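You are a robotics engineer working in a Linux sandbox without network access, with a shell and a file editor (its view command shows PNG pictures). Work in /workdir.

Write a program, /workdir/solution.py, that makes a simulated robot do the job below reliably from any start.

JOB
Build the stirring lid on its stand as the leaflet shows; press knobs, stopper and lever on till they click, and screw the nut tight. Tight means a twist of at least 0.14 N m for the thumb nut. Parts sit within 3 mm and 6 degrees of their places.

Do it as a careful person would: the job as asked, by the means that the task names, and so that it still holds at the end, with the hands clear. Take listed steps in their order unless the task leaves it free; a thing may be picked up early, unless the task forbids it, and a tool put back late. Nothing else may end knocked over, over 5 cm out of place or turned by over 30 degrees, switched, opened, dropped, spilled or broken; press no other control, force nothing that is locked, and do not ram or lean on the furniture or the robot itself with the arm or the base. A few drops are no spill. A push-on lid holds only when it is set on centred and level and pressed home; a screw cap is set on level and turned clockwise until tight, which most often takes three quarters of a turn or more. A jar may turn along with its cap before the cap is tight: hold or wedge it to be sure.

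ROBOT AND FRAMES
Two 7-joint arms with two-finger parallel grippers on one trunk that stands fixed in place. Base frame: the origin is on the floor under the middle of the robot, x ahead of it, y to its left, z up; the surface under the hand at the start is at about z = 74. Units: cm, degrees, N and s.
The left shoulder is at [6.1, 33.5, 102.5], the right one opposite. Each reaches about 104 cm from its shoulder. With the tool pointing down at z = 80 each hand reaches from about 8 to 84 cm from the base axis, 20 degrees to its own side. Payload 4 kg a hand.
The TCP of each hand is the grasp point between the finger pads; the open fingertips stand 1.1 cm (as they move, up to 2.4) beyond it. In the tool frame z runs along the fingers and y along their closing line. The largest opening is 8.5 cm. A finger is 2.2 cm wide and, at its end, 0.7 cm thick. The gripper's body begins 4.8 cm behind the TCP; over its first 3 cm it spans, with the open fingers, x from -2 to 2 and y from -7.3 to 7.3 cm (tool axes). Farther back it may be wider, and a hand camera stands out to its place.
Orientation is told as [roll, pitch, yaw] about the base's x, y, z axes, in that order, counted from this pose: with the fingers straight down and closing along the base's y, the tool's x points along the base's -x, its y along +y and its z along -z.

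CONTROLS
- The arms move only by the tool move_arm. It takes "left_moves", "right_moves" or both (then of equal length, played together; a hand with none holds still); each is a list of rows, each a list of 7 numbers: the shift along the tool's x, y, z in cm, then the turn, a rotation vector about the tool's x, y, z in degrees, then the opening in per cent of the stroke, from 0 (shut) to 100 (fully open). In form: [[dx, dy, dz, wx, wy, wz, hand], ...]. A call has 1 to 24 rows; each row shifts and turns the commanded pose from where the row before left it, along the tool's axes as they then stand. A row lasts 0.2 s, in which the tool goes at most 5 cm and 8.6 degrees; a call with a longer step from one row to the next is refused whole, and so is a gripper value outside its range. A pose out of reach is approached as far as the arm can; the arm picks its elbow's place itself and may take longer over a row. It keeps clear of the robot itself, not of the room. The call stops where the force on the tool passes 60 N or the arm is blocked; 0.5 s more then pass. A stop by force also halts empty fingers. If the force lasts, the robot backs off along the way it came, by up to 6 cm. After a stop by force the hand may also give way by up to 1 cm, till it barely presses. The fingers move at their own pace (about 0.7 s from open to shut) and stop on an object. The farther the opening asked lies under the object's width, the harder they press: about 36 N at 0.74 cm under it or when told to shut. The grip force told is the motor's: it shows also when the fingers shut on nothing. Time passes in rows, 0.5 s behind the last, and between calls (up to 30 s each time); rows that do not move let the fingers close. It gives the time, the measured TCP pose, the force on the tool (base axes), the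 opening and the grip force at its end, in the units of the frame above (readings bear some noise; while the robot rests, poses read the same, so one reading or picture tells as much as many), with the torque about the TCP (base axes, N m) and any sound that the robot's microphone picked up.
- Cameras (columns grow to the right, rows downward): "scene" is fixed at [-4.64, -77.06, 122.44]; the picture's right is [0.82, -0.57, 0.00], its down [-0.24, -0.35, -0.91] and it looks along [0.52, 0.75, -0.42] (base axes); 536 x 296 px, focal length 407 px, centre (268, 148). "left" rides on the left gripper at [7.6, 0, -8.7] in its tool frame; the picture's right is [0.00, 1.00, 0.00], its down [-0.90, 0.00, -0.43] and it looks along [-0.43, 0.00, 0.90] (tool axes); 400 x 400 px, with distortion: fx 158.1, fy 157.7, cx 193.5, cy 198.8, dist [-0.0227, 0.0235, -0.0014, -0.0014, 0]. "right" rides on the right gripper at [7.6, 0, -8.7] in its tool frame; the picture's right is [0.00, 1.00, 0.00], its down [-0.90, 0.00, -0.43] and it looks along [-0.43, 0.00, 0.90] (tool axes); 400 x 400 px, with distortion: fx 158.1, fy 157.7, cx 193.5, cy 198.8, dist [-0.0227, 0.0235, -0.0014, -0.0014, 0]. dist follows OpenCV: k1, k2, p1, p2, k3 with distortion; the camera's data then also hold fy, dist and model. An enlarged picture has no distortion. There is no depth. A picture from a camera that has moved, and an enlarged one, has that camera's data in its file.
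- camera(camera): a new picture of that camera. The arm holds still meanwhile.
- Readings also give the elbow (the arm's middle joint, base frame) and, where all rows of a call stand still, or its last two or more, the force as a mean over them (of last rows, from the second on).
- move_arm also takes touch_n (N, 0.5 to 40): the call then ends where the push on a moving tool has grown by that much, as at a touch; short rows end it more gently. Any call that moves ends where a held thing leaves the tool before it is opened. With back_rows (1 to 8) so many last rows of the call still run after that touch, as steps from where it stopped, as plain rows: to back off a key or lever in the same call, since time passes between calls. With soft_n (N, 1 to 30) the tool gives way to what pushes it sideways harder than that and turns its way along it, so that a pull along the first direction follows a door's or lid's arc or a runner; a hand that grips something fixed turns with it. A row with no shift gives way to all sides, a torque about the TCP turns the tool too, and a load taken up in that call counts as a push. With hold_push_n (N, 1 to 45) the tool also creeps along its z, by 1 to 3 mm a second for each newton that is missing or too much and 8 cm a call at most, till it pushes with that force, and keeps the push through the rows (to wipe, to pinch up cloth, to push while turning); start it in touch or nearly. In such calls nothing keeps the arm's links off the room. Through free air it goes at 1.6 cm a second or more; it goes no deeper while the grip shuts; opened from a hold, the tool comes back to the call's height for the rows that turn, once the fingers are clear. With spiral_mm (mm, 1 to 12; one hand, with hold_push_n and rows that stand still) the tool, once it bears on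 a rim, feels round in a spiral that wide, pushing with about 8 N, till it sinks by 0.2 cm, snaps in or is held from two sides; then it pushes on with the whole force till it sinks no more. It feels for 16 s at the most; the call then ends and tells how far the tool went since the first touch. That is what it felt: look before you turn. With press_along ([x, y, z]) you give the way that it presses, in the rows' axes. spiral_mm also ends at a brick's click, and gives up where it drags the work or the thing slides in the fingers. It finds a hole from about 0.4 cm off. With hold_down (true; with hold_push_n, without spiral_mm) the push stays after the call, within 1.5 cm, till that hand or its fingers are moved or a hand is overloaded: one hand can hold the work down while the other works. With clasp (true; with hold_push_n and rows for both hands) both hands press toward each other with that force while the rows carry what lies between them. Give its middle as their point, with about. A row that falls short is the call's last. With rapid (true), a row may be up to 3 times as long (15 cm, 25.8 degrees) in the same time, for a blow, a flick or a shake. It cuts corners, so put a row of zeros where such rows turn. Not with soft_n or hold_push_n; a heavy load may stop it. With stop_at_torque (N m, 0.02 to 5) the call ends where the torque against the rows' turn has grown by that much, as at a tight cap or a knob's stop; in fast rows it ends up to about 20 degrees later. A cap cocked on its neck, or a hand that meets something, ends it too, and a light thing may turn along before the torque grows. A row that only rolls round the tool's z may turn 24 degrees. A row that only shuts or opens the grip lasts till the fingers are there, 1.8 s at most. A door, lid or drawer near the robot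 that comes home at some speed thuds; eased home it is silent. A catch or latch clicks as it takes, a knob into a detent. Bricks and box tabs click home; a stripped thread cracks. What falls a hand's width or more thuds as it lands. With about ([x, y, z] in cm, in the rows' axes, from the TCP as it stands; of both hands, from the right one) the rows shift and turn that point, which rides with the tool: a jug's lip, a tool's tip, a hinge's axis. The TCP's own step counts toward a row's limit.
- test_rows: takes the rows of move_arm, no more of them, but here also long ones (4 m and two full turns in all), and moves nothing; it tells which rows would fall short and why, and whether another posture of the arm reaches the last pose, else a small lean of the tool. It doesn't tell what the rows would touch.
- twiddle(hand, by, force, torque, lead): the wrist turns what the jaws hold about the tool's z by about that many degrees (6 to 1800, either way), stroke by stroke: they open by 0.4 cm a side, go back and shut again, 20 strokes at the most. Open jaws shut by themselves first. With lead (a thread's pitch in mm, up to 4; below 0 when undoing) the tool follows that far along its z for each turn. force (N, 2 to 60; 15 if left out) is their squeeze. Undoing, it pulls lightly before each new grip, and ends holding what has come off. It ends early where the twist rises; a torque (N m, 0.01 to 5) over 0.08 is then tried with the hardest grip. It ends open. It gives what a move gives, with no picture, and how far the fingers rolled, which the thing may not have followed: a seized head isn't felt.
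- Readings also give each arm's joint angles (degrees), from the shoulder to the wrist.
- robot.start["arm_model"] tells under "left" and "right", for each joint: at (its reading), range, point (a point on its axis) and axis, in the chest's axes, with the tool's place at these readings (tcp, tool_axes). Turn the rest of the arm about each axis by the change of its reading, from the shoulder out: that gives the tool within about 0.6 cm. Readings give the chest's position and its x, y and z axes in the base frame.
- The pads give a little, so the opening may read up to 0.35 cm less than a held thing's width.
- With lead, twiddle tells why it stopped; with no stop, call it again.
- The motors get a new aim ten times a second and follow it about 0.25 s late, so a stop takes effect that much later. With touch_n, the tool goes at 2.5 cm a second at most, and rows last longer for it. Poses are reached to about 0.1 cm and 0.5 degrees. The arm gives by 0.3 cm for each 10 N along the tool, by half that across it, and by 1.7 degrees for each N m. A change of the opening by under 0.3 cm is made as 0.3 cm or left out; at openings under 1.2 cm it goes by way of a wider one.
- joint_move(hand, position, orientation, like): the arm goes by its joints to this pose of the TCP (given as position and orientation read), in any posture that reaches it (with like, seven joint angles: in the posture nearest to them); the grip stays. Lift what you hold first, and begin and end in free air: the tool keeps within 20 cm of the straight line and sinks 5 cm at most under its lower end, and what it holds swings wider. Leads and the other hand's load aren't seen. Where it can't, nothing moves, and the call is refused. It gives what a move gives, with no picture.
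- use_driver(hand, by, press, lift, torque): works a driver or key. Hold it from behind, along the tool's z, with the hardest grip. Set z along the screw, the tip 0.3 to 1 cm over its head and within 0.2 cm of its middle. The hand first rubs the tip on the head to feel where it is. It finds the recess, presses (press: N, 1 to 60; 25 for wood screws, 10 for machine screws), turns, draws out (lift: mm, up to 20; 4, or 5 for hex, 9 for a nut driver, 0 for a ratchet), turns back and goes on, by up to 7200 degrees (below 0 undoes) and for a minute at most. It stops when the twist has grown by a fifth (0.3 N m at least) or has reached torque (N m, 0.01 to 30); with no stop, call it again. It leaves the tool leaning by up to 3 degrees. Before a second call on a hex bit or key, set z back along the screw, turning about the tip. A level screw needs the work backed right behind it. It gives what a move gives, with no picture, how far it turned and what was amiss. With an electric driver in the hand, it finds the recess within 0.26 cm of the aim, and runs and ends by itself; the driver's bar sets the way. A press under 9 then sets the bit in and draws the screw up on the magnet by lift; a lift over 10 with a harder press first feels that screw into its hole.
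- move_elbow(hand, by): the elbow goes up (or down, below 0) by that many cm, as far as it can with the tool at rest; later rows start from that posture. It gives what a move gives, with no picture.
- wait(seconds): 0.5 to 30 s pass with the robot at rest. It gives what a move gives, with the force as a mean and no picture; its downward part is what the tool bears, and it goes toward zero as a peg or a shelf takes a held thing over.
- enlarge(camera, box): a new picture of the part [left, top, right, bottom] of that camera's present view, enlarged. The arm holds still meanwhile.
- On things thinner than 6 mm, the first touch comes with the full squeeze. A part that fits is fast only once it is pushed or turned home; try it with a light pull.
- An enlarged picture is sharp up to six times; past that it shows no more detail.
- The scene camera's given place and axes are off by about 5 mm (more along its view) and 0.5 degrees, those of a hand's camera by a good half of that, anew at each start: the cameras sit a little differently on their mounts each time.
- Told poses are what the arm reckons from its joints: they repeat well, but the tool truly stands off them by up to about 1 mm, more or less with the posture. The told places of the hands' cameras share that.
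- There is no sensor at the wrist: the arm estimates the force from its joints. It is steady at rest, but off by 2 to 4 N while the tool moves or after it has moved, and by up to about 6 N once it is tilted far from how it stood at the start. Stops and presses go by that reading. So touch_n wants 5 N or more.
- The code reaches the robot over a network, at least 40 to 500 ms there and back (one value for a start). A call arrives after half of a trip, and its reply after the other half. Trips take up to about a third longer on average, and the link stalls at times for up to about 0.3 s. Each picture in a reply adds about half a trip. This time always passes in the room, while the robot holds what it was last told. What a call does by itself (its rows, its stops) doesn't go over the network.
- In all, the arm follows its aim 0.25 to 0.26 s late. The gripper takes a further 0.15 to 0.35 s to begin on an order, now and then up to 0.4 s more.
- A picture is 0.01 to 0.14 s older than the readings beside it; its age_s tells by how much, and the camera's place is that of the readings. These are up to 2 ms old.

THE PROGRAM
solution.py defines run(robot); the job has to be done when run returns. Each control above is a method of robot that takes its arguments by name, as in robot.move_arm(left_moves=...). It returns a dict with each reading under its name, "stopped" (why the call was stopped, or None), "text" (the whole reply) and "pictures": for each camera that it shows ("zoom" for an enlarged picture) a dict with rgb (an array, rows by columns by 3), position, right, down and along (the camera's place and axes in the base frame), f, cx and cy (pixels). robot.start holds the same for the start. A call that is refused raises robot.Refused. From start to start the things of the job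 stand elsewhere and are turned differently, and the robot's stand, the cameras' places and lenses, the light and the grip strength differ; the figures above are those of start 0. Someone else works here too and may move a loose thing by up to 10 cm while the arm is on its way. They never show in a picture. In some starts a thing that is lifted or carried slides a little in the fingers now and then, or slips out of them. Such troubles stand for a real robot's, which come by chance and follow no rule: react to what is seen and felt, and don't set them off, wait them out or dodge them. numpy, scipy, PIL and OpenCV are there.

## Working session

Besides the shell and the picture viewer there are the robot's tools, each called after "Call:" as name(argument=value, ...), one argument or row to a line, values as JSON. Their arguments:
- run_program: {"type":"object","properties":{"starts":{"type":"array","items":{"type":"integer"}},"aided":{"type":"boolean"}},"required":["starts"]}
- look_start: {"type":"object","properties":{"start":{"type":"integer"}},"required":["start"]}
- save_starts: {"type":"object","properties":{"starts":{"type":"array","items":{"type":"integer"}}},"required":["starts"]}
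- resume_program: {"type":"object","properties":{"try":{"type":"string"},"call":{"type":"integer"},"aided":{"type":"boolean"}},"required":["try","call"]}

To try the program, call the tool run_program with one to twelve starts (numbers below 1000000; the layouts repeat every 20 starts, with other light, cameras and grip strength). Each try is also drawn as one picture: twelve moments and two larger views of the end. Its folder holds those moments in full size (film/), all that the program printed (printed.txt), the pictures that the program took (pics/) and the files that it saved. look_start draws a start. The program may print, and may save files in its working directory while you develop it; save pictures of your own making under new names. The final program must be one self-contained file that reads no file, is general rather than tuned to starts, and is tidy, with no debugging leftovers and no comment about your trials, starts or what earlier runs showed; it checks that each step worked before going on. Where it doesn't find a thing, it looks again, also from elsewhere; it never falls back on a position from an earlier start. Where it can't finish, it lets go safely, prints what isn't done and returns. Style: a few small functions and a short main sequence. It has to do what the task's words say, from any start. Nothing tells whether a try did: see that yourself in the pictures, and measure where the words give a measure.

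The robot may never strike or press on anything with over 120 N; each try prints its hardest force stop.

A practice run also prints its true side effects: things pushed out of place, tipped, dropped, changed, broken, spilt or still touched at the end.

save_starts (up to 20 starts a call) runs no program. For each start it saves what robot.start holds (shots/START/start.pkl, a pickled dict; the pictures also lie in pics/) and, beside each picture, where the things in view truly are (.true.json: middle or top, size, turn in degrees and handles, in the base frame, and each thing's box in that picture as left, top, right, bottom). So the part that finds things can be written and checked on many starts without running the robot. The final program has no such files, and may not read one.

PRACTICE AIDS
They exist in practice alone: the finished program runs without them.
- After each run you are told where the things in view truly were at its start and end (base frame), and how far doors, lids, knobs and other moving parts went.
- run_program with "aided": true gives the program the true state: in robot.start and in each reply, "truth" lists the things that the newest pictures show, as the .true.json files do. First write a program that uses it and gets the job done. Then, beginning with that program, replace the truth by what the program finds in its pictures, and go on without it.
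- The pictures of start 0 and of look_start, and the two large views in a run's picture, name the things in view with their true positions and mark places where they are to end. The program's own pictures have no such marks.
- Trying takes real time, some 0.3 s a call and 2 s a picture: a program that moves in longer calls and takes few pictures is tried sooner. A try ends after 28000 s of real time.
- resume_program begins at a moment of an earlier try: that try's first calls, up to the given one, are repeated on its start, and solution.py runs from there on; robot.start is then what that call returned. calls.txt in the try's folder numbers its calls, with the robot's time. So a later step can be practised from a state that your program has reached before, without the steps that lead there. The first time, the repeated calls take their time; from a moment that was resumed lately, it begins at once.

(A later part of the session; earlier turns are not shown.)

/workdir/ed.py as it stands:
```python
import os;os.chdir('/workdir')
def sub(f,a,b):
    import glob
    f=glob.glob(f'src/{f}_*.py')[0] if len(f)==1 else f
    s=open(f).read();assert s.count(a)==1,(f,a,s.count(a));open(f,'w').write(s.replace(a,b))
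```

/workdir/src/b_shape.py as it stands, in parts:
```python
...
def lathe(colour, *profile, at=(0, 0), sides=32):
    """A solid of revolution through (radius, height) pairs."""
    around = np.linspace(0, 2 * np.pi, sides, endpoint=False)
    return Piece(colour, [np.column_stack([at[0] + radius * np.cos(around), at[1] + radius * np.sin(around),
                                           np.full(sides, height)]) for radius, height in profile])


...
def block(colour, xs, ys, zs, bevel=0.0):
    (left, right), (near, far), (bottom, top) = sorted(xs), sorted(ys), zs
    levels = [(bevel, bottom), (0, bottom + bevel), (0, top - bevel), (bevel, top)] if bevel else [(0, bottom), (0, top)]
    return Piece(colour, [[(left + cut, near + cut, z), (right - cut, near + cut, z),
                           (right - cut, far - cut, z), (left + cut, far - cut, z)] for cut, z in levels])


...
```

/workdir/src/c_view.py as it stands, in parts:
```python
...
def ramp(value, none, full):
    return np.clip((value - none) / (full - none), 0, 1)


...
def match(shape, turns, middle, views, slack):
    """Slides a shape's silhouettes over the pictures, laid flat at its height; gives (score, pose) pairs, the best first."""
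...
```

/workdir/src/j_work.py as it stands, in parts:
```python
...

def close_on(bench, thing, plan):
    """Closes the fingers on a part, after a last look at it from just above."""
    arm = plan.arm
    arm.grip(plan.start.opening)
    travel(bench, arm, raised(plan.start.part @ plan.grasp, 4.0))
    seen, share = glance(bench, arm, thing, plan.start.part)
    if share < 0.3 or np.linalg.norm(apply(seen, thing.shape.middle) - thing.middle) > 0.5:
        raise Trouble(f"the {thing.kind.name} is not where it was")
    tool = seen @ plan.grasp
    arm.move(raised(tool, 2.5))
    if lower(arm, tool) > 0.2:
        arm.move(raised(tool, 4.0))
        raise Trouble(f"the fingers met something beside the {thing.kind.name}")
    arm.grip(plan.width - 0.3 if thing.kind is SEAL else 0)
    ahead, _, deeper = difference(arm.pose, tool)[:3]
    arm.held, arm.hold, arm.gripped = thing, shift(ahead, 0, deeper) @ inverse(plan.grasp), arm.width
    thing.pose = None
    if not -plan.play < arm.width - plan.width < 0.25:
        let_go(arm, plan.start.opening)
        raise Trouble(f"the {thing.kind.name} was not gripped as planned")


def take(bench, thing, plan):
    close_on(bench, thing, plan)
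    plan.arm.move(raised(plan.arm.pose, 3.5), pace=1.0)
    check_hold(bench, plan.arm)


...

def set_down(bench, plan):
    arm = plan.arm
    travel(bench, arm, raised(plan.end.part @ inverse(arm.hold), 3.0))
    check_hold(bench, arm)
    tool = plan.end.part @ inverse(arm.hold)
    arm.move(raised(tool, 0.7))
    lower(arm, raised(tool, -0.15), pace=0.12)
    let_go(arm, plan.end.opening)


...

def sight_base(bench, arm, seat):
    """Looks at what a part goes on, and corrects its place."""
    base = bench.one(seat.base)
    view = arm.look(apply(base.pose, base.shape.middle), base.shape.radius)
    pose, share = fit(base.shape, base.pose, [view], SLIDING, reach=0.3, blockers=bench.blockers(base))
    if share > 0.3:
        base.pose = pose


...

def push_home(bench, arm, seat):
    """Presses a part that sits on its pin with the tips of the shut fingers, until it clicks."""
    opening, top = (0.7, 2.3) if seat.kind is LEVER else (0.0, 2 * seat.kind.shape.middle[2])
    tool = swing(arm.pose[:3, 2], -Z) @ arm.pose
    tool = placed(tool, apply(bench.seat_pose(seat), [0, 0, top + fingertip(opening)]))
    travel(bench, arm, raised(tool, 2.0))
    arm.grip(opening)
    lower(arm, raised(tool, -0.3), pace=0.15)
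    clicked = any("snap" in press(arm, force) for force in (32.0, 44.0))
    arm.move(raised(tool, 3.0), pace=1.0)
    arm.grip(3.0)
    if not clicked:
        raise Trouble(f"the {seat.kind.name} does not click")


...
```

View /workdir/v/a.png

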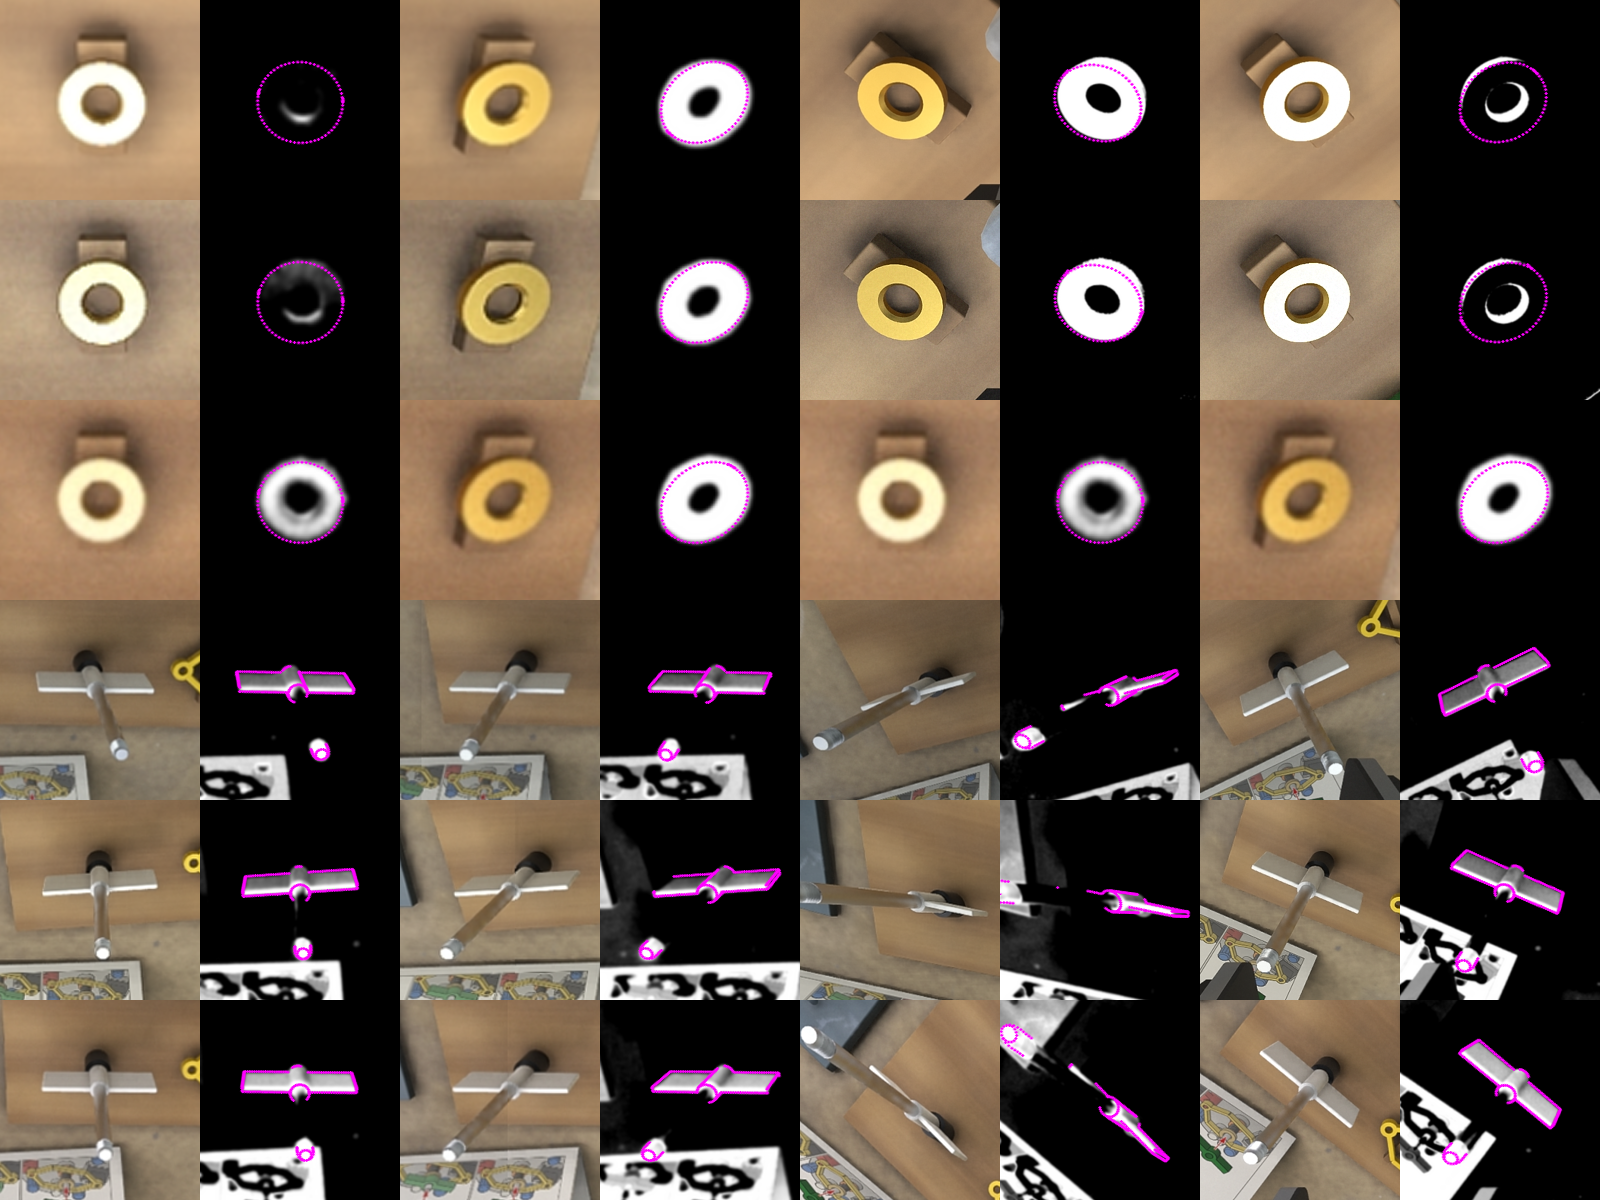

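```bash
cd /workdir; python3 - <<'E'
from ed import sub
sub('c','def tint(name, red, blue, light):\n    """How much pixels look like a colour, from log(red / green), log(blue / green) and relative brightness."""',
 'def tint(name, red, blue, light, glare):\n    """How much pixels look like a colour, from log(red / green), log(blue / green), relative brightness and glare."""')
sub('c','''    if name in ("yellow", "gold coil"):
        return ramp(-blue - 1.6 * red, 0.05, 0.25) * ramp(red, -0.15, -0.05)
''','''    if name in ("yellow", "brass", "gold coil"):
        return np.maximum(ramp(-blue - 1.6 * red, 0.05, 0.25) * ramp(red, -0.15, -0.05), glare * (name == "brass"))
''')
sub('c','''    neutral = ramp(abs(warmth), 0.3, 0.1)
    if name in ("white", "steel coil"):
        return neutral * ramp(light, -1.0, 0.1)
''','''    if name in ("white", "steel", "steel coil"):
        return ramp(abs(warmth) - 0.1 * (name == "steel"), 0.3, 0.1) * ramp(light, -1.0, 0.1)
''')
sub('c','light - np.median(light[::4, ::4]))','light - np.median(light[::4, ::4]),\n                         ramp(self.smooth[..., 1], 235, 250))')
sub('e','rod("yellow", 1.06, 0, 0.4)','rod("brass", 1.06, 0, 0.4)')
sub('e','''    block("white", (-3.58, 3.58), (-0.15, 0.15), (2.35, 5.2), 0.05), rod("white", 0.6, 2.4, 5.7, sides=16),
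    lathe("white", (0.4, 12.6)''','''    block("steel", (-3.58, 3.58), (-0.15, 0.15), (2.35, 5.2), 0.05), rod("steel", 0.6, 2.4, 5.7, sides=16),
    lathe("steel", (0.4, 12.6)''')
E
export OMP_NUM_THREADS=1 OPENBLAS_NUM_THREADS=1; python3 bsurvey.py '019_start11,020_start[149]'
cat > stats.py <<'E'
"""stats.py runglob : shares and errors of fits by kind and situation"""
import sys,glob,re,collections,numpy as np
S=collections.defaultdict(list)
for g in sys.argv[1].split(','):
  for f in glob.glob('runs/'+g+'*/calls.log'):
    tag=prev=''
    for l in open(f):
        w=l.split()
        if w[0].isdigit():
            tag=w[1];n=w[0]
            if w[2]!='enlarge': prev=tag
            if tag in('take','insert','set_down','close_on'): stage=tag
            continue
        m=re.match(r'\s+(fit|recognise) ([a-z ]+) (-?[\d.]+) .*?(moved \[(.*?)\])? ERR \[(.*?)\]',l)
        if not m: continue
        sit={'glance':'after' if prev in('let_go','push_home') else 'before','check_hold':'lift' if prev=='take' else 'hand','sight_base':'base','examine':'exam'}.get(tag)
        if sit: S[m[2],sit].append((float(m[3]),np.linalg.norm(np.array(m[6].split(),float)),np.linalg.norm(np.array((m[5] or '0').split(),float)),f[5:-10]+':'+n))
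for k in sorted({k for k,_ in S}):
    o=[]
    for sit in('exam','before','lift','hand','after'):
        v=S[k,sit]
        if v: a=np.array([x[:3] for x in v]);o.append('%s s%.2f/%.2f e%.2f/%.2f m%.2f'%(sit,a[:,0].min(),np.median(a[:,0]),np.median(a[:,1]),a[:,1].max(),a[:,2].max()))
    print(k.ljust(12),*o,sep=' | ')
if len(sys.argv)>2:
    for (k,sit),v in sorted(S.items()):
        b=['%s s%.2f e%.2f m%.2f'%(x[3][4:].replace('start',''),*x[:3]) for x in v if x[1]>float(sys.argv[2]) and sit in('exam','before','after')]
        if b: print(k,sit,*b[:6],sep=' | ')
E
python3 stats.py 020,019_start11 .22
```

```text
019_start11 21s 
020_start1 15s 
020_start4 20s 
020_start9 22s 
drive bar    | exam s0.77/0.86 e0.09/0.14 m0.00 | before s0.56/0.83 e0.11/0.94 m0.26 | lift s0.74/0.86 e0.13/0.17 m0.07 | hand s0.79/0.85 e0.12/0.23 m0.07 | after s0.65/0.91 e0.11/0.92 m0.44
knob         | exam s0.53/0.70 e0.12/0.23 m0.00 | before s0.45/0.68 e0.12/0.24 m0.26 | lift s0.29/0.55 e0.14/0.45 m0.31 | hand s0.24/0.58 e0.12/0.54 m0.23 | after s0.51/0.63 e0.10/0.23 m0.09
lever        | exam s0.86/0.87 e0.09/0.17 m0.00 | before s0.85/0.93 e0.07/0.12 m0.15 | lift s0.68/0.84 e0.07/0.17 m0.07 | hand s0.71/0.82 e0.07/0.14 m0.08 | after s0.83/0.89 e0.09/0.17 m0.18
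lid          | exam s0.45/0.80 e0.05/5.22 m0.00 | before s0.50/0.85 e0.09/5.22 m0.11 | lift s0.47/0.76 e0.11/5.10 m0.13 | hand s0.35/0.60 e0.14/5.27 m0.09 | after s0.55/0.84 e0.11/5.30 m0.19
link frame   | exam s0.76/0.90 e0.07/0.13 m0.00 | before s0.83/0.86 e0.09/0.13 m0.12 | lift s0.90/0.93 e0.11/0.13 m0.09 | hand s0.86/0.89 e0.09/0.24 m0.17 | after s0.77/0.83 e0.13/0.19 m0.11
long spring  | exam s0.85/0.88 e0.12/0.18 m0.00 | before s0.66/0.89 e0.16/0.24 m0.15 | lift s0.32/0.41 e0.18/0.27 m0.18 | hand s0.19/0.34 e0.26/0.39 m0.26 | after s0.00/0.46 e0.09/0.87 m0.10
paddle       | exam s0.38/0.45 e0.08/0.23 m0.00 | before s0.72/0.84 e0.09/0.24 m0.04 | lift s0.66/0.77 e0.10/0.17 m0.08 | hand s0.35/0.58 e0.10/0.21 m0.09 | after s0.57/0.73 e0.12/0.18 m0.09
seal         | exam s0.82/0.95 e0.08/0.19 m0.00 | before s0.94/0.98 e0.09/0.13 m0.08 | lift s0.19/0.79 e0.09/1.91 m0.16 | hand s0.00/0.66 e0.10/26.86 m0.10 | after s0.00/0.91 e0.10/22.99 m0.07
short spring | exam s0.91/0.94 e0.08/0.16 m0.00 | before s0.81/0.94 e0.09/0.20 m0.23 | lift s0.86/0.99 e0.11/0.21 m0.08 | hand s0.81/0.92 e0.09/0.24 m0.08 | after s0.80/0.94 e0.18/0.27 m0.11
shutter      | exam s0.58/0.70 e0.10/0.20 m0.00 | before s0.73/0.75 e0.11/0.19 m0.22 | lift s0.66/0.73 e0.13/0.37 m0.18 | hand s0.56/0.73 e0.14/0.35 m0.08 | after s0.53/0.66 e0.18/0.25 m0.09
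stopper      | exam s0.00/0.75 e0.15/25.78 m0.00 | before s0.62/0.92 e0.11/0.36 m0.29 | lift s0.21/0.60 e0.11/0.33 m0.19 | hand s0.12/0.40 e0.10/0.25 m0.26 | after s0.08/0.13 e0.12/0.29 m0.24
thumb nut    | exam s0.57/0.87 e0.11/0.21 m0.00 | before s0.66/0.85 e0.12/0.25 m0.20 | lift s0.34/0.50 e0.12/0.27 m0.11 | hand s0.23/0.46 e0.11/0.21 m0.20 | after s0.65/0.76 e0.13/0.25 m0.13
washer       | exam s0.72/0.74 e0.12/0.13 m0.00 | before s1.00/1.00 e0.12/0.14 m0.18 | lift s0.76/0.96 e0.13/0.17 m0.16 | hand s0.44/0.85 e0.14/0.18 m0.07 | after s0.11/0.99 e0.13/1.01 m0.49
drive bar | after | 5:1039 s0.70 e0.92 m0.30 | 5:1083 s0.68 e0.88 m0.32
drive bar | before | 5:1087 s0.56 e0.94 m0.26
knob | after | 8:479 s0.68 e0.23 m0.07
knob | before | 5:312 s0.81 e0.24 m0.05 | 8:255 s0.51 e0.23 m0.25 | 2:356 s0.57 e0.23 m0.26
knob | exam | 9:462 s0.78 e0.23 m0.00 | 5:302 s0.86 e0.23 m0.00
lid | after | 3:158 s0.55 e5.30 m0.11
lid | before | 3:137 s0.50 e5.22 m0.01
lid | exam | 3:133 s0.45 e5.22 m0.00
long spring | after | 5:924 s0.00 e0.87 m0.00
long spring | before | 2:782 s0.92 e0.22 m0.11 | 2:833 s0.90 e0.24 m0.15
paddle | before | 9:102 s0.72 e0.24 m0.01
paddle | exam | 9:99 s0.39 e0.23 m0.00
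seal | after | 5:895 s0.00 e22.99 m0.00
short spring | after | 5:818 s0.83 e0.27 m0.11 | 8:725 s0.94 e0.26 m0.03
shutter | after | 4:673 s0.63 e0.25 m0.01
stopper | after | 11:551 s0.08 e0.29 m0.24
stopper | before | 5:597 s0.93 e0.32 m0.29 | 4:518 s0.72 e0.36 m0.28 | 8:598 s0.97 e0.24 m0.09
stopper | exam | 5:625 s0.34 e7.68 m0.00 | 5:637 s0.00 e8.08 m0.00 | 4:533 s0.00 e6.19 m0.00 | 4:544 s0.00 e6.26 m0.00 | 3:649 s0.10 e1.57 m0.00 | 3:662 s0.03 e1.39 m0.00
thumb nut | after | 9:938 s0.65 e0.23 m0.06 | 8:969 s0.68 e0.25 m0.09
thumb nut | before | 4:1005 s0.68 e0.25 m0.14
washer | after | 5:1002 s0.11 e1.01 m0.49
```

```bash
cd /workdir && wc -l src/*.py && cat src/a_geom.py src/b_shape.py src/c_view.py
```

```text
   95 src/a_geom.py
  124 src/b_shape.py
  210 src/c_view.py
  173 src/d_arm.py
  188 src/e_parts.py
   89 src/f_find.py
  142 src/g_move.py
  211 src/h_survey.py
  140 src/i_plan.py
  241 src/j_work.py
 1613 total
"""Builds the stirring lid on its stand, step by step as the leaflet shows.

Every part is found in the hand cameras by matching its shape, is stood upright where need be, is
measured again in the fingers, is set in its place by feel, and is looked at once more when let go.
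Lengths are in cm, angles in degrees, and poses are 4 x 4 matrices in the base frame.
"""
import collections
import functools
import itertools

import cv2
import numpy as np
from scipy.spatial import ConvexHull
from scipy.spatial.transform import Rotation

X, Y, Z = np.eye(3)
IDENTITY = np.eye(4)


class Trouble(Exception):
    """A step did not work as it should."""


# ------------------------------------------------------------------------------------------ poses

def shift(x=0.0, y=0.0, z=0.0):
    return placed(IDENTITY, (x, y, z))


def turn(axis, degrees=1.0):
    pose = IDENTITY.copy()
    pose[:3, :3] = cv2.Rodrigues(np.radians(degrees) * np.asarray(axis, float))[0]
    return pose


def frame(x, y, z, origin):
    pose = np.eye(4)
    pose[:3] = np.column_stack([x, y, z, origin])
    return pose


def inverse(pose):
    back = pose.T.copy()
    back[:3, 3], back[3, :3] = -pose[:3, 3] @ pose[:3, :3], 0
    return back


def apply(pose, points):
    return np.asarray(points, float) @ pose[:3, :3].T + pose[:3, 3]


def placed(pose, origin):
    """The same orientation at another place."""
    pose = pose.copy()
    pose[:3, 3] = origin
    return pose


def unit(vector):
    return vector / np.maximum(np.linalg.norm(vector, axis=-1, keepdims=True), 1e-12)


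def angle(a, b):
    return np.degrees(np.arccos(np.clip(unit(a) @ unit(b), -1, 1)))


def swing(a, b):
    """The least turn that takes direction a to direction b."""
    axis = np.cross(a, b)
    if np.linalg.norm(axis) < 1e-9:
        axis = np.cross(a, [0.3, 0.5, 0.8])
    return turn(unit(axis), angle(a, b))


def difference(a, b):
    """Shift and rotation vector from pose a to pose b, in the axes of a."""
    step = inverse(a) @ b
    return np.r_[step[:3, 3], Rotation.from_matrix(step[:3, :3]).as_rotvec(degrees=True)]


def stepped(pose, step):
    return pose @ placed(turn(step[3:]), step[:3])


def distance(a, b):
    return np.linalg.norm(a[:3, 3] - b[:3, 3])


def heading(vector):
    return np.degrees(np.arctan2(vector[1], vector[0]))


def wrapped(degrees, period=360.0):
    return (degrees + period / 2) % period - period / 2


# ----------------------------------------------------------------------------------------- shapes

class Piece:
    """A convex solid of one colour, lofted through counter-clockwise rings from the bottom up."""

    def __init__(self, colour, rings):
        self.colour, self.rings = colour, np.asarray(rings, float)
        self.corners = self.rings.reshape(-1, 3)
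        around = np.roll(self.rings, -1, axis=1) - self.rings
        sides = unit(np.cross(around[:-1] + around[1:], np.diff(self.rings, axis=0)))
        cap = np.broadcast_to(unit(np.cross(around[0, 0], around[0, 1])), sides[:1].shape)
        faces = np.concatenate([-cap, sides, cap])
        normals = np.vstack([-cap[0, :1], sides.reshape(-1, 3), cap[0, :1]])
        anchors = np.vstack([self.rings[0, :1], self.rings[:-1].reshape(-1, 3), self.rings[-1, :1]])
        self.planes = np.column_stack([normals, (normals * anchors).sum(axis=1)])
        level = np.concatenate([self.rings, around, faces[:-1], faces[1:]], axis=2)
        rising = np.concatenate([self.rings[:-1], np.diff(self.rings, axis=0), np.roll(sides, 1, axis=1), sides], axis=2)
        self.edges = np.concatenate([level, rising]).reshape(-1, 4, 3)

    def holds(self, points, margin=0.0):
        return (points @ self.planes[:, :3].T < self.planes[:, 3] + margin).all(axis=-1)

    def moved(self, pose):
        return Piece(self.colour, apply(pose, self.rings))


def lathe(colour, *profile, at=(0, 0), sides=32):
    """A solid of revolution through (radius, height) pairs."""
    around = np.linspace(0, 2 * np.pi, sides, endpoint=False)
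    return Piece(colour, [np.column_stack([at[0] + radius * np.cos(around), at[1] + radius * np.sin(around),
                                           np.full(sides, height)]) for radius, height in profile])


def rod(colour, radius, bottom, top, at=(0, 0), sides=32):
    return lathe(colour, (radius, bottom), (radius, top), at=at, sides=sides)


def prism(colour, outline, bottom, top):
    return Piece(colour, [[(*corner, height) for corner in outline] for height in (bottom, top)])


def block(colour, xs, ys, zs, bevel=0.0):
    (left, right), (near, far), (bottom, top) = sorted(xs), sorted(ys), zs
    levels = [(bevel, bottom), (0, bottom + bevel), (0, top - bevel), (bevel, top)] if bevel else [(0, bottom), (0, top)]
    return Piece(colour, [[(left + cut, near + cut, z), (right - cut, near + cut, z),
                           (right - cut, far - cut, z), (left + cut, far - cut, z)] for cut, z in levels])


def beam(colour, start, end, width, bottom, top):
    start, end = np.array(start, float), np.array(end, float)
    across = unit(end - start)[::-1] * [-1, 1] * width / 2
    return prism(colour, [start - across, end - across, end + across, start + across], bottom, top)


def hoop(colour, inner, outer, bottom, top, sides=24):
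    rays = [np.array([np.cos(a), np.sin(a)]) for a in np.linspace(0, 2 * np.pi, sides + 1)]
    return [prism(colour, [inner * a, outer * a, outer * b, inner * b], bottom, top) for a, b in zip(rays, rays[1:])]


class Shape:
    """A rigid thing made of convex pieces, with points spread along the edges of the coloured ones."""

    def __init__(self, pieces, spacing=0.15, creases=True, sheen=0.0):
        self.pieces, self.creases, self.sheen = pieces, creases, sheen
        self.corners = np.vstack([piece.corners for piece in pieces])
        self.middle = (self.corners.min(axis=0) + self.corners.max(axis=0)) / 2
        self.radius = np.linalg.norm(self.corners - self.middle, axis=1).max()
        self.planes = np.vstack([piece.planes for piece in pieces])
        self.first_plane = np.cumsum([0] + [len(piece.planes) for piece in pieces[:-1]])
        self.first_corner = np.cumsum([0] + [len(piece.corners) for piece in pieces[:-1]])
        self.colours = np.array([piece.colour for piece in pieces])
        edges = np.vstack([piece.edges for piece in pieces])
        counts = np.maximum(np.round(np.linalg.norm(edges[:, 1], axis=1) / spacing), 1).astype(int)
        colours = np.repeat(np.repeat(self.colours, [len(piece.edges) for piece in pieces]), counts)
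        along = np.concatenate([(np.arange(count) + 0.5) / count for count in counts])
        edges = np.repeat(edges, counts, axis=0)
        self.skin = edges[:, 0] + along[:, None] * edges[:, 1]
        self.points, self.point_colours, edges = (values[colours != ""] for values in (self.skin, colours, edges))
        self.tangents, self.faces = unit(edges[:, 1]), edges[:, 2:]
        self.sharp = (self.faces[:, 0] * self.faces[:, 1]).sum(axis=1) < 0.6

    def entries(self, eye, points):
        """How far toward each point a ray from the eye enters each piece (1 is at the point)."""
        rate = (points - eye) @ self.planes[:, :3].T
        with np.errstate(divide="ignore", invalid="ignore"):
            cross = (self.planes[:, 3] - self.planes[:, :3] @ eye) / rate
        enter = np.maximum.reduceat(np.where(rate < 0, cross, 0), self.first_plane, axis=1)
        leave = np.minimum.reduceat(np.where(rate >= 0, cross, np.inf), self.first_plane, axis=1)
        return np.where(leave > enter, enter, np.inf)

    def outline(self, eye):
        """The edge points seen from the eye, the way out across each, and whether it bounds or creases a colour."""
        sight = unit(self.points - eye)
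        facing = -(self.faces * sight[:, None]).sum(axis=2)
        shown = facing > self.sheen * self.sharp[:, None]
        index = np.flatnonzero((shown[:, 0] != shown[:, 1]) | (shown[:, 0] & self.sharp & (facing.min(axis=1) > 0.1)))
        facing, shown, faces = facing[index], shown[index], self.faces[index]
        folded = facing.min(axis=1) > 0
        outward = unit(np.cross(sight[index], self.tangents[index]))
        outward *= np.where((outward * faces[np.arange(len(index)), facing.argmin(axis=1)]).sum(axis=1) < 0, -1, 1)[:, None]
        entries = self.entries(eye, self.points[index] + 0.04 * np.where(folded[:, None], faces.sum(axis=1), outward))
        gap = (entries.min(axis=1) - 1) * np.linalg.norm(self.points[index] - eye, axis=1)
        on_itself = np.isfinite(gap) & ~folded & (self.colours[entries.argmin(axis=1)] == self.point_colours[index])
        bounds, creases = ~shown.all(axis=1) & ~on_itself, (folded | on_itself) & self.creases
        clear = (gap > 0.25 * ~folded) & (bounds | creases)
        return index[clear], outward[clear], bounds[clear], creases[clear]


def fingertip(width):
    """How far the fingertips stand beyond the TCP at an opening."""
    return np.sqrt(5.715 ** 2 - (width / 2 - 0.55) ** 2) - 3.266


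@functools.cache
def fingers(width):
    """The fingers in the tool frame: two pads with rounded ends, each with a wider part behind it."""
    arc = np.radians(np.arange(0, 91, 18))
    corner = np.column_stack([0.6 + 0.5 * np.cos(arc), 0.5 * np.sin(arc) - 0.5])
    pad = prism("dark", [(1.1, -3.75), *corner, *corner[::-1] * [-1, 1], (-1.1, -3.75)], -0.65, 0)
    back = Piece("", [block("", (-1.1, 1.1), (-5.0, -0.9), (-1.4, 0)).rings[0],
                      block("", (-0.75, 0.75), (-5.0, -0.3), (-0.65, 0)).rings[0]])
    sides = [turn(Z, yaw) @ shift(0, width / 2, fingertip(width)) @ turn(X, 90) for yaw in (0, 180)]
    return Shape([piece.moved(side) for side in sides for piece in (pad, back)], 0.1, creases=False)

# ----------------------------------------------------------------------------------------- seeing

def ramp(value, none, full):
    return np.clip((value - none) / (full - none), 0, 1)


def tint(name, red, blue, light, glare):
    """How much pixels look like a colour, from log(red / green), log(blue / green), relative brightness and glare."""
    warmth = red - blue
    if name == "blue":
        return ramp(-warmth, 0.35, 0.7)
    if name == "green":
        return ramp(-red, 0.1, 0.35) * ramp(-blue, 0.0, 0.2)
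    if name == "red":
        return ramp(red + blue, 0.15, 0.5) * ramp(red, 0.3, 0.55)
    if name == "orange":
        return ramp(warmth, 0.65, 0.9) * ramp(red + blue / 3, 0.0, 0.1) * ramp(-blue - red / 2, 0.0, 0.15)
    if name in ("yellow", "brass", "gold coil"):
        return np.maximum(ramp(-blue - 1.6 * red, 0.05, 0.25) * ramp(red, -0.15, -0.05), glare * (name == "brass"))
    if name == "wood":
        return ramp(warmth, 0.35, 0.6)
    if name in ("white", "steel", "steel coil"):
        return ramp(abs(warmth) - 0.1 * (name == "steel"), 0.3, 0.1) * ramp(light, -1.0, 0.1)
    if name == "slate":
        return ramp(warmth, 0.1, -0.1) * ramp(light, 0.5, 0.2)
    return ramp(warmth, 0.3, 0.05) * ramp(light, 0.1, -0.3)


class View:
    """A picture with the place of its camera."""

    def __init__(self, picture, arm):
        self.rgb = picture["rgb"]
        self.smooth = cv2.GaussianBlur(self.rgb.astype(np.float32), (0, 0), 0.8)
        self.arm, self.told_tool, self.width = arm, arm.told, arm.width
        self.told = frame(picture["right"], picture["down"], picture["along"], picture["position"])
        self.focal = picture["f"]
        self.centre = np.array([picture["cx"], picture["cy"]])
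        self.tints = {}

    @property
    def camera(self):
        return self.told @ self.arm.mount

    @property
    def tool(self):
        return self.told_tool @ self.arm.skew

    def project(self, points):
        seen = apply(inverse(self.camera), points)
        return self.centre + self.focal * seen[..., :2] / np.maximum(seen[..., 2:], 1e-3)

    def scale(self, point):
        """Pixels to a cm at a point."""
        return self.focal / max(apply(inverse(self.camera), point)[2], 1.0)

    def ray(self, pixel):
        return self.camera[:3, :3] @ unit(np.r_[pixel - self.centre, self.focal])

    def shows(self, points, blockers=(), through_fingers=False):
        """Which points are in the picture, hidden neither by the fingers nor by the blockers."""
        pixels = self.project(points)
        shown = ((pixels > 4) & (pixels < np.array(self.rgb.shape[1::-1]) - 5)).all(axis=-1)
        eye = self.camera[:3, 3]
        rays = unit(points - eye)
        for shape, pose in [*blockers] + [(fingers(self.width), self.tool)] * (not through_fingers):
            near = shown & (np.linalg.norm(np.cross(rays, apply(pose, shape.middle) - eye), axis=1) < shape.radius)
            if near.any():
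                back = inverse(pose)
                shown[near] = shape.entries(apply(back, eye), apply(back, points[near])).min(axis=1) > 0.998
        return shown

    def likeness(self, colour):
        if colour not in self.tints:
            self.tints = dict(list(self.tints.items())[-2:])
            red, green, blue = cv2.split(cv2.log(self.smooth * np.float32(self.arm.balance) + 6))
            light = (red + green + blue) / 3
            found = tint(colour, red - green, blue - green, light - np.median(light[::4, ::4]),
                         ramp(self.smooth[..., 1], 235, 250))
            if colour.endswith("coil"):
                size = 2 * int(self.focal / 120) + 3
                found = cv2.morphologyEx(found, cv2.MORPH_CLOSE, cv2.getStructuringElement(cv2.MORPH_ELLIPSE, (size, size)))
            self.tints[colour] = cv2.GaussianBlur(found, (0, 0), 0.8)
        return self.tints[colour]


def sample(image, pixels):
    return cv2.remap(image, pixels.astype(np.float32), None, cv2.INTER_LINEAR, borderMode=cv2.BORDER_REPLICATE)


def find_edges(shape, pose, view, reach, blockers=()):
    """Looks across the outline for the picture's edges: model points, pixels, normals and strengths."""
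    eye = view.camera[:3, 3]
    index, outward, bounds, creases = shape.outline(apply(inverse(pose), eye))
    points = apply(pose, shape.points[index])
    keep = view.shows(points, blockers, shape is fingers(view.width))
    index, outward, bounds, creases, points = (values[keep] for values in (index, outward, bounds, creases, points))
    pixels = view.project(points)
    if not len(index):
        return np.zeros((0, 3)), pixels, pixels, np.zeros(0)
    normals = unit(view.project(points + 0.01 * shape.tangents[index] @ pose[:3, :3].T) - pixels)[:, ::-1] * [1, -1]
    normals *= np.sign(((view.project(points + 0.01 * outward @ pose[:3, :3].T) - pixels) * normals).sum(axis=1))[:, None]
    reach = max(reach * view.scale(points.mean(axis=0)), 2.5)
    steps = np.arange(-int(reach) - 4, int(reach) + 5)
    across = pixels[:, None] + steps[:, None] * normals[:, None]
    like = np.zeros(across.shape[:2])
    for colour in set(shape.point_colours[index]):
        mine = shape.point_colours[index] == colour
        like[mine] = sample(view.likeness(colour), across[mine])
    beside = 1.2 * normals[:, None, ::-1] * [1, -1]
    profile = sum(sample(view.smooth, across + side * beside) for side in (-1, 0, 1)) / 3
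    slope = np.linalg.norm(profile[:, 4:-2] - profile[:, 2:-4], axis=2)
    drop = np.clip(like[:, :-6] + like[:, 1:-5] - like[:, 5:-1] - like[:, 6:], 0, None) / 2
    drop = drop * bounds[:, None] + 0.45 * np.sqrt(like[:, :-6] * like[:, 6:]) * creases[:, None]
    if shape.point_colours[index[0]].endswith("coil"):
        slope = 60 * np.clip(like[:, 2:-4] - like[:, 4:-2], 0, None)
    score = np.sqrt(slope) * drop * np.exp(-0.5 * (steps[3:-3] / reach) ** 2)
    peaks = (slope[:, 1:-1] >= slope[:, :-2]) & (slope[:, 1:-1] > slope[:, 2:])
    rows, best = np.arange(len(index)), (score[:, 1:-1] * peaks).argmax(axis=1) + 1
    before, peak, after = (slope[rows, best + side] for side in (-1, 0, 1))
    offset = steps[3:-3][best] + np.clip(0.5 * (before - after) / np.minimum(before - 2 * peak + after, -1e-6), -1, 1)
    strength = ramp(drop[rows, best], 0.05, 0.4) * ramp(peak, 2, 8) * peaks[rows, best - 1]
    return shape.points[index], pixels + offset[:, None] * normals, normals, strength


def settle(misses, weights, tolerances, step, spread):
    """Robust least squares: the step that brings the misses to nothing, held near zero within the spread."""
    for _ in range(4):
        now = misses(step)
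        slopes = np.column_stack([(misses(step + 0.01 * way) - now) / 0.01 for way in np.eye(len(step))])
        trust = weights / (1 + (now / tolerances) ** 2) ** 2
        normal = slopes.T @ (trust[:, None] * slopes) + np.diag(spread ** -2.0)
        step = step - np.linalg.solve(normal, slopes.T @ (trust * now) + step / spread ** 2)
    return step


def adjust(sightings, place, spread, reach, blockers=(), step=None):
    """Finds the step for which place(step) lays each (shape, view) on the picture's edges, and the share that agrees."""
    step = np.zeros(len(spread)) if step is None else step
    scales = [view.scale(apply(pose, shape.middle)) for (shape, view), pose in zip(sightings, place(step))]

    def misses(step):
        return np.concatenate([((view.project(apply(pose, points)) - pixels) * normals).sum(axis=1)
                               for (_, view), pose, (points, pixels, normals, _) in zip(sightings, place(step), edges)])

    for span in (reach, reach * 0.6, reach * 0.35, 0.1, 0.06):
        edges = [find_edges(shape, pose, view, span, blockers) for (shape, view), pose in zip(sightings, place(step))]
        counts = [len(edge[3]) for edge in edges]
        if sum(counts) < 8:
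            return step, 0.0
        strength = np.concatenate([edge[3] for edge in edges])
        tolerances = np.maximum(0.6 * span * np.repeat(scales, counts), 1.0)
        step = settle(misses, strength * 60 / np.maximum(np.repeat(counts, counts), 40), tolerances, step, np.array(spread))
    return step, float(np.mean(strength * (abs(misses(step)) < 1.5 * tolerances)))


FREE = (1.0, 1.0, 1.0, 15.0, 15.0, 15.0)
LEVEL = (1.0, 1.0, 1.0, 0.01, 0.01, 15.0)
SLIDING = (1.0, 1.0, 0.001, 0.01, 0.01, 15.0)


def fit(shape, pose, views, spread=FREE, axes=np.eye(4), reach=0.4, blockers=()):
    """Moves a shape, within a spread along some axes, onto the pictures; gives the pose and the share that agrees."""
    pivot = placed(axes, apply(pose, shape.middle))
    local = inverse(pivot) @ pose

    def place(step):
        """The arm's own errors let each picture stand off a little by itself."""
        pose = stepped(pivot, step[:6]) @ local
        return [shift(*view.told[:3, :2] @ own) @ pose for view, own in zip(views, step[6:].reshape(-1, 2))]

    play = [0.05 if len(views) > 1 else 0.001] * 2 * len(views)
    step, share = adjust([(shape, view) for view in views], place, [*spread, *play], reach, blockers)
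    return stepped(pivot, step[:6]) @ local, share


def stencil(shape, pose, eye, density, half):
    """Weights that add up how a colour fills a shape's silhouette, less how it fills the rim round it."""
    middle, rays = apply(pose, shape.middle), apply(pose, shape.corners) - eye
    shadow = (eye + rays * (middle[2] - eye[2]) / rays[:, 2:] - middle)[:, :2]
    corners = (16 * (half + density * shadow)).astype(np.int32)
    mask, rim = np.zeros((2 * half + 1,) * 2, np.uint8), 2 * max(int(0.3 * density), 2) + 1
    for piece, pixels in zip(shape.pieces, np.split(corners, shape.first_corner[1:])):
        if piece.colour == shape.colours[0]:
            cv2.fillConvexPoly(mask, cv2.convexHull(pixels), 1, cv2.LINE_8, 4)
    band = cv2.dilate(mask, cv2.getStructuringElement(cv2.MORPH_ELLIPSE, (rim, rim))) - mask
    return (mask / max(mask.sum(), 1) - band / max(band.sum(), 1)).astype(np.float32)


def match(shape, turns, middle, views, slack):
    """Slides a shape's silhouettes over the pictures, laid flat at its height; gives (score, pose) pairs, the best first."""
    span = 1.3 * shape.radius + 0.5
    density = min(40 / span, 16)
    half, room = int(span * density), int(slack * density)
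    ticks = np.arange(-half - room, half + room + 1) / density
    ground = middle + np.stack(np.meshgrid(ticks, ticks, 0), axis=-1)[:, :, 0]
    flat = [(view.camera[:3, 3], sample(view.likeness(shape.colours[0]), view.project(ground))) for view in views]
    found = []
    for pose in turns:
        pose = placed(pose, middle - pose[:3, :3] @ shape.middle)
        normal, pull, total = 0.001 * np.eye(3), 0.001 * middle, 0.0
        for eye, like in flat:
            _, score, _, spot = cv2.minMaxLoc(cv2.matchTemplate(like, stencil(shape, pose, eye, density, half), cv2.TM_CCORR))
            ray = unit(ground[spot[1] + half, spot[0] + half] - eye)
            across = np.eye(3) - np.outer(ray, ray)
            normal, pull, total = normal + across, pull + across @ eye, total + score
        found.append((total / len(views), shift(*(np.linalg.solve(normal, pull) - middle)) @ pose))
    return sorted(found, key=lambda pair: -pair[0])
```

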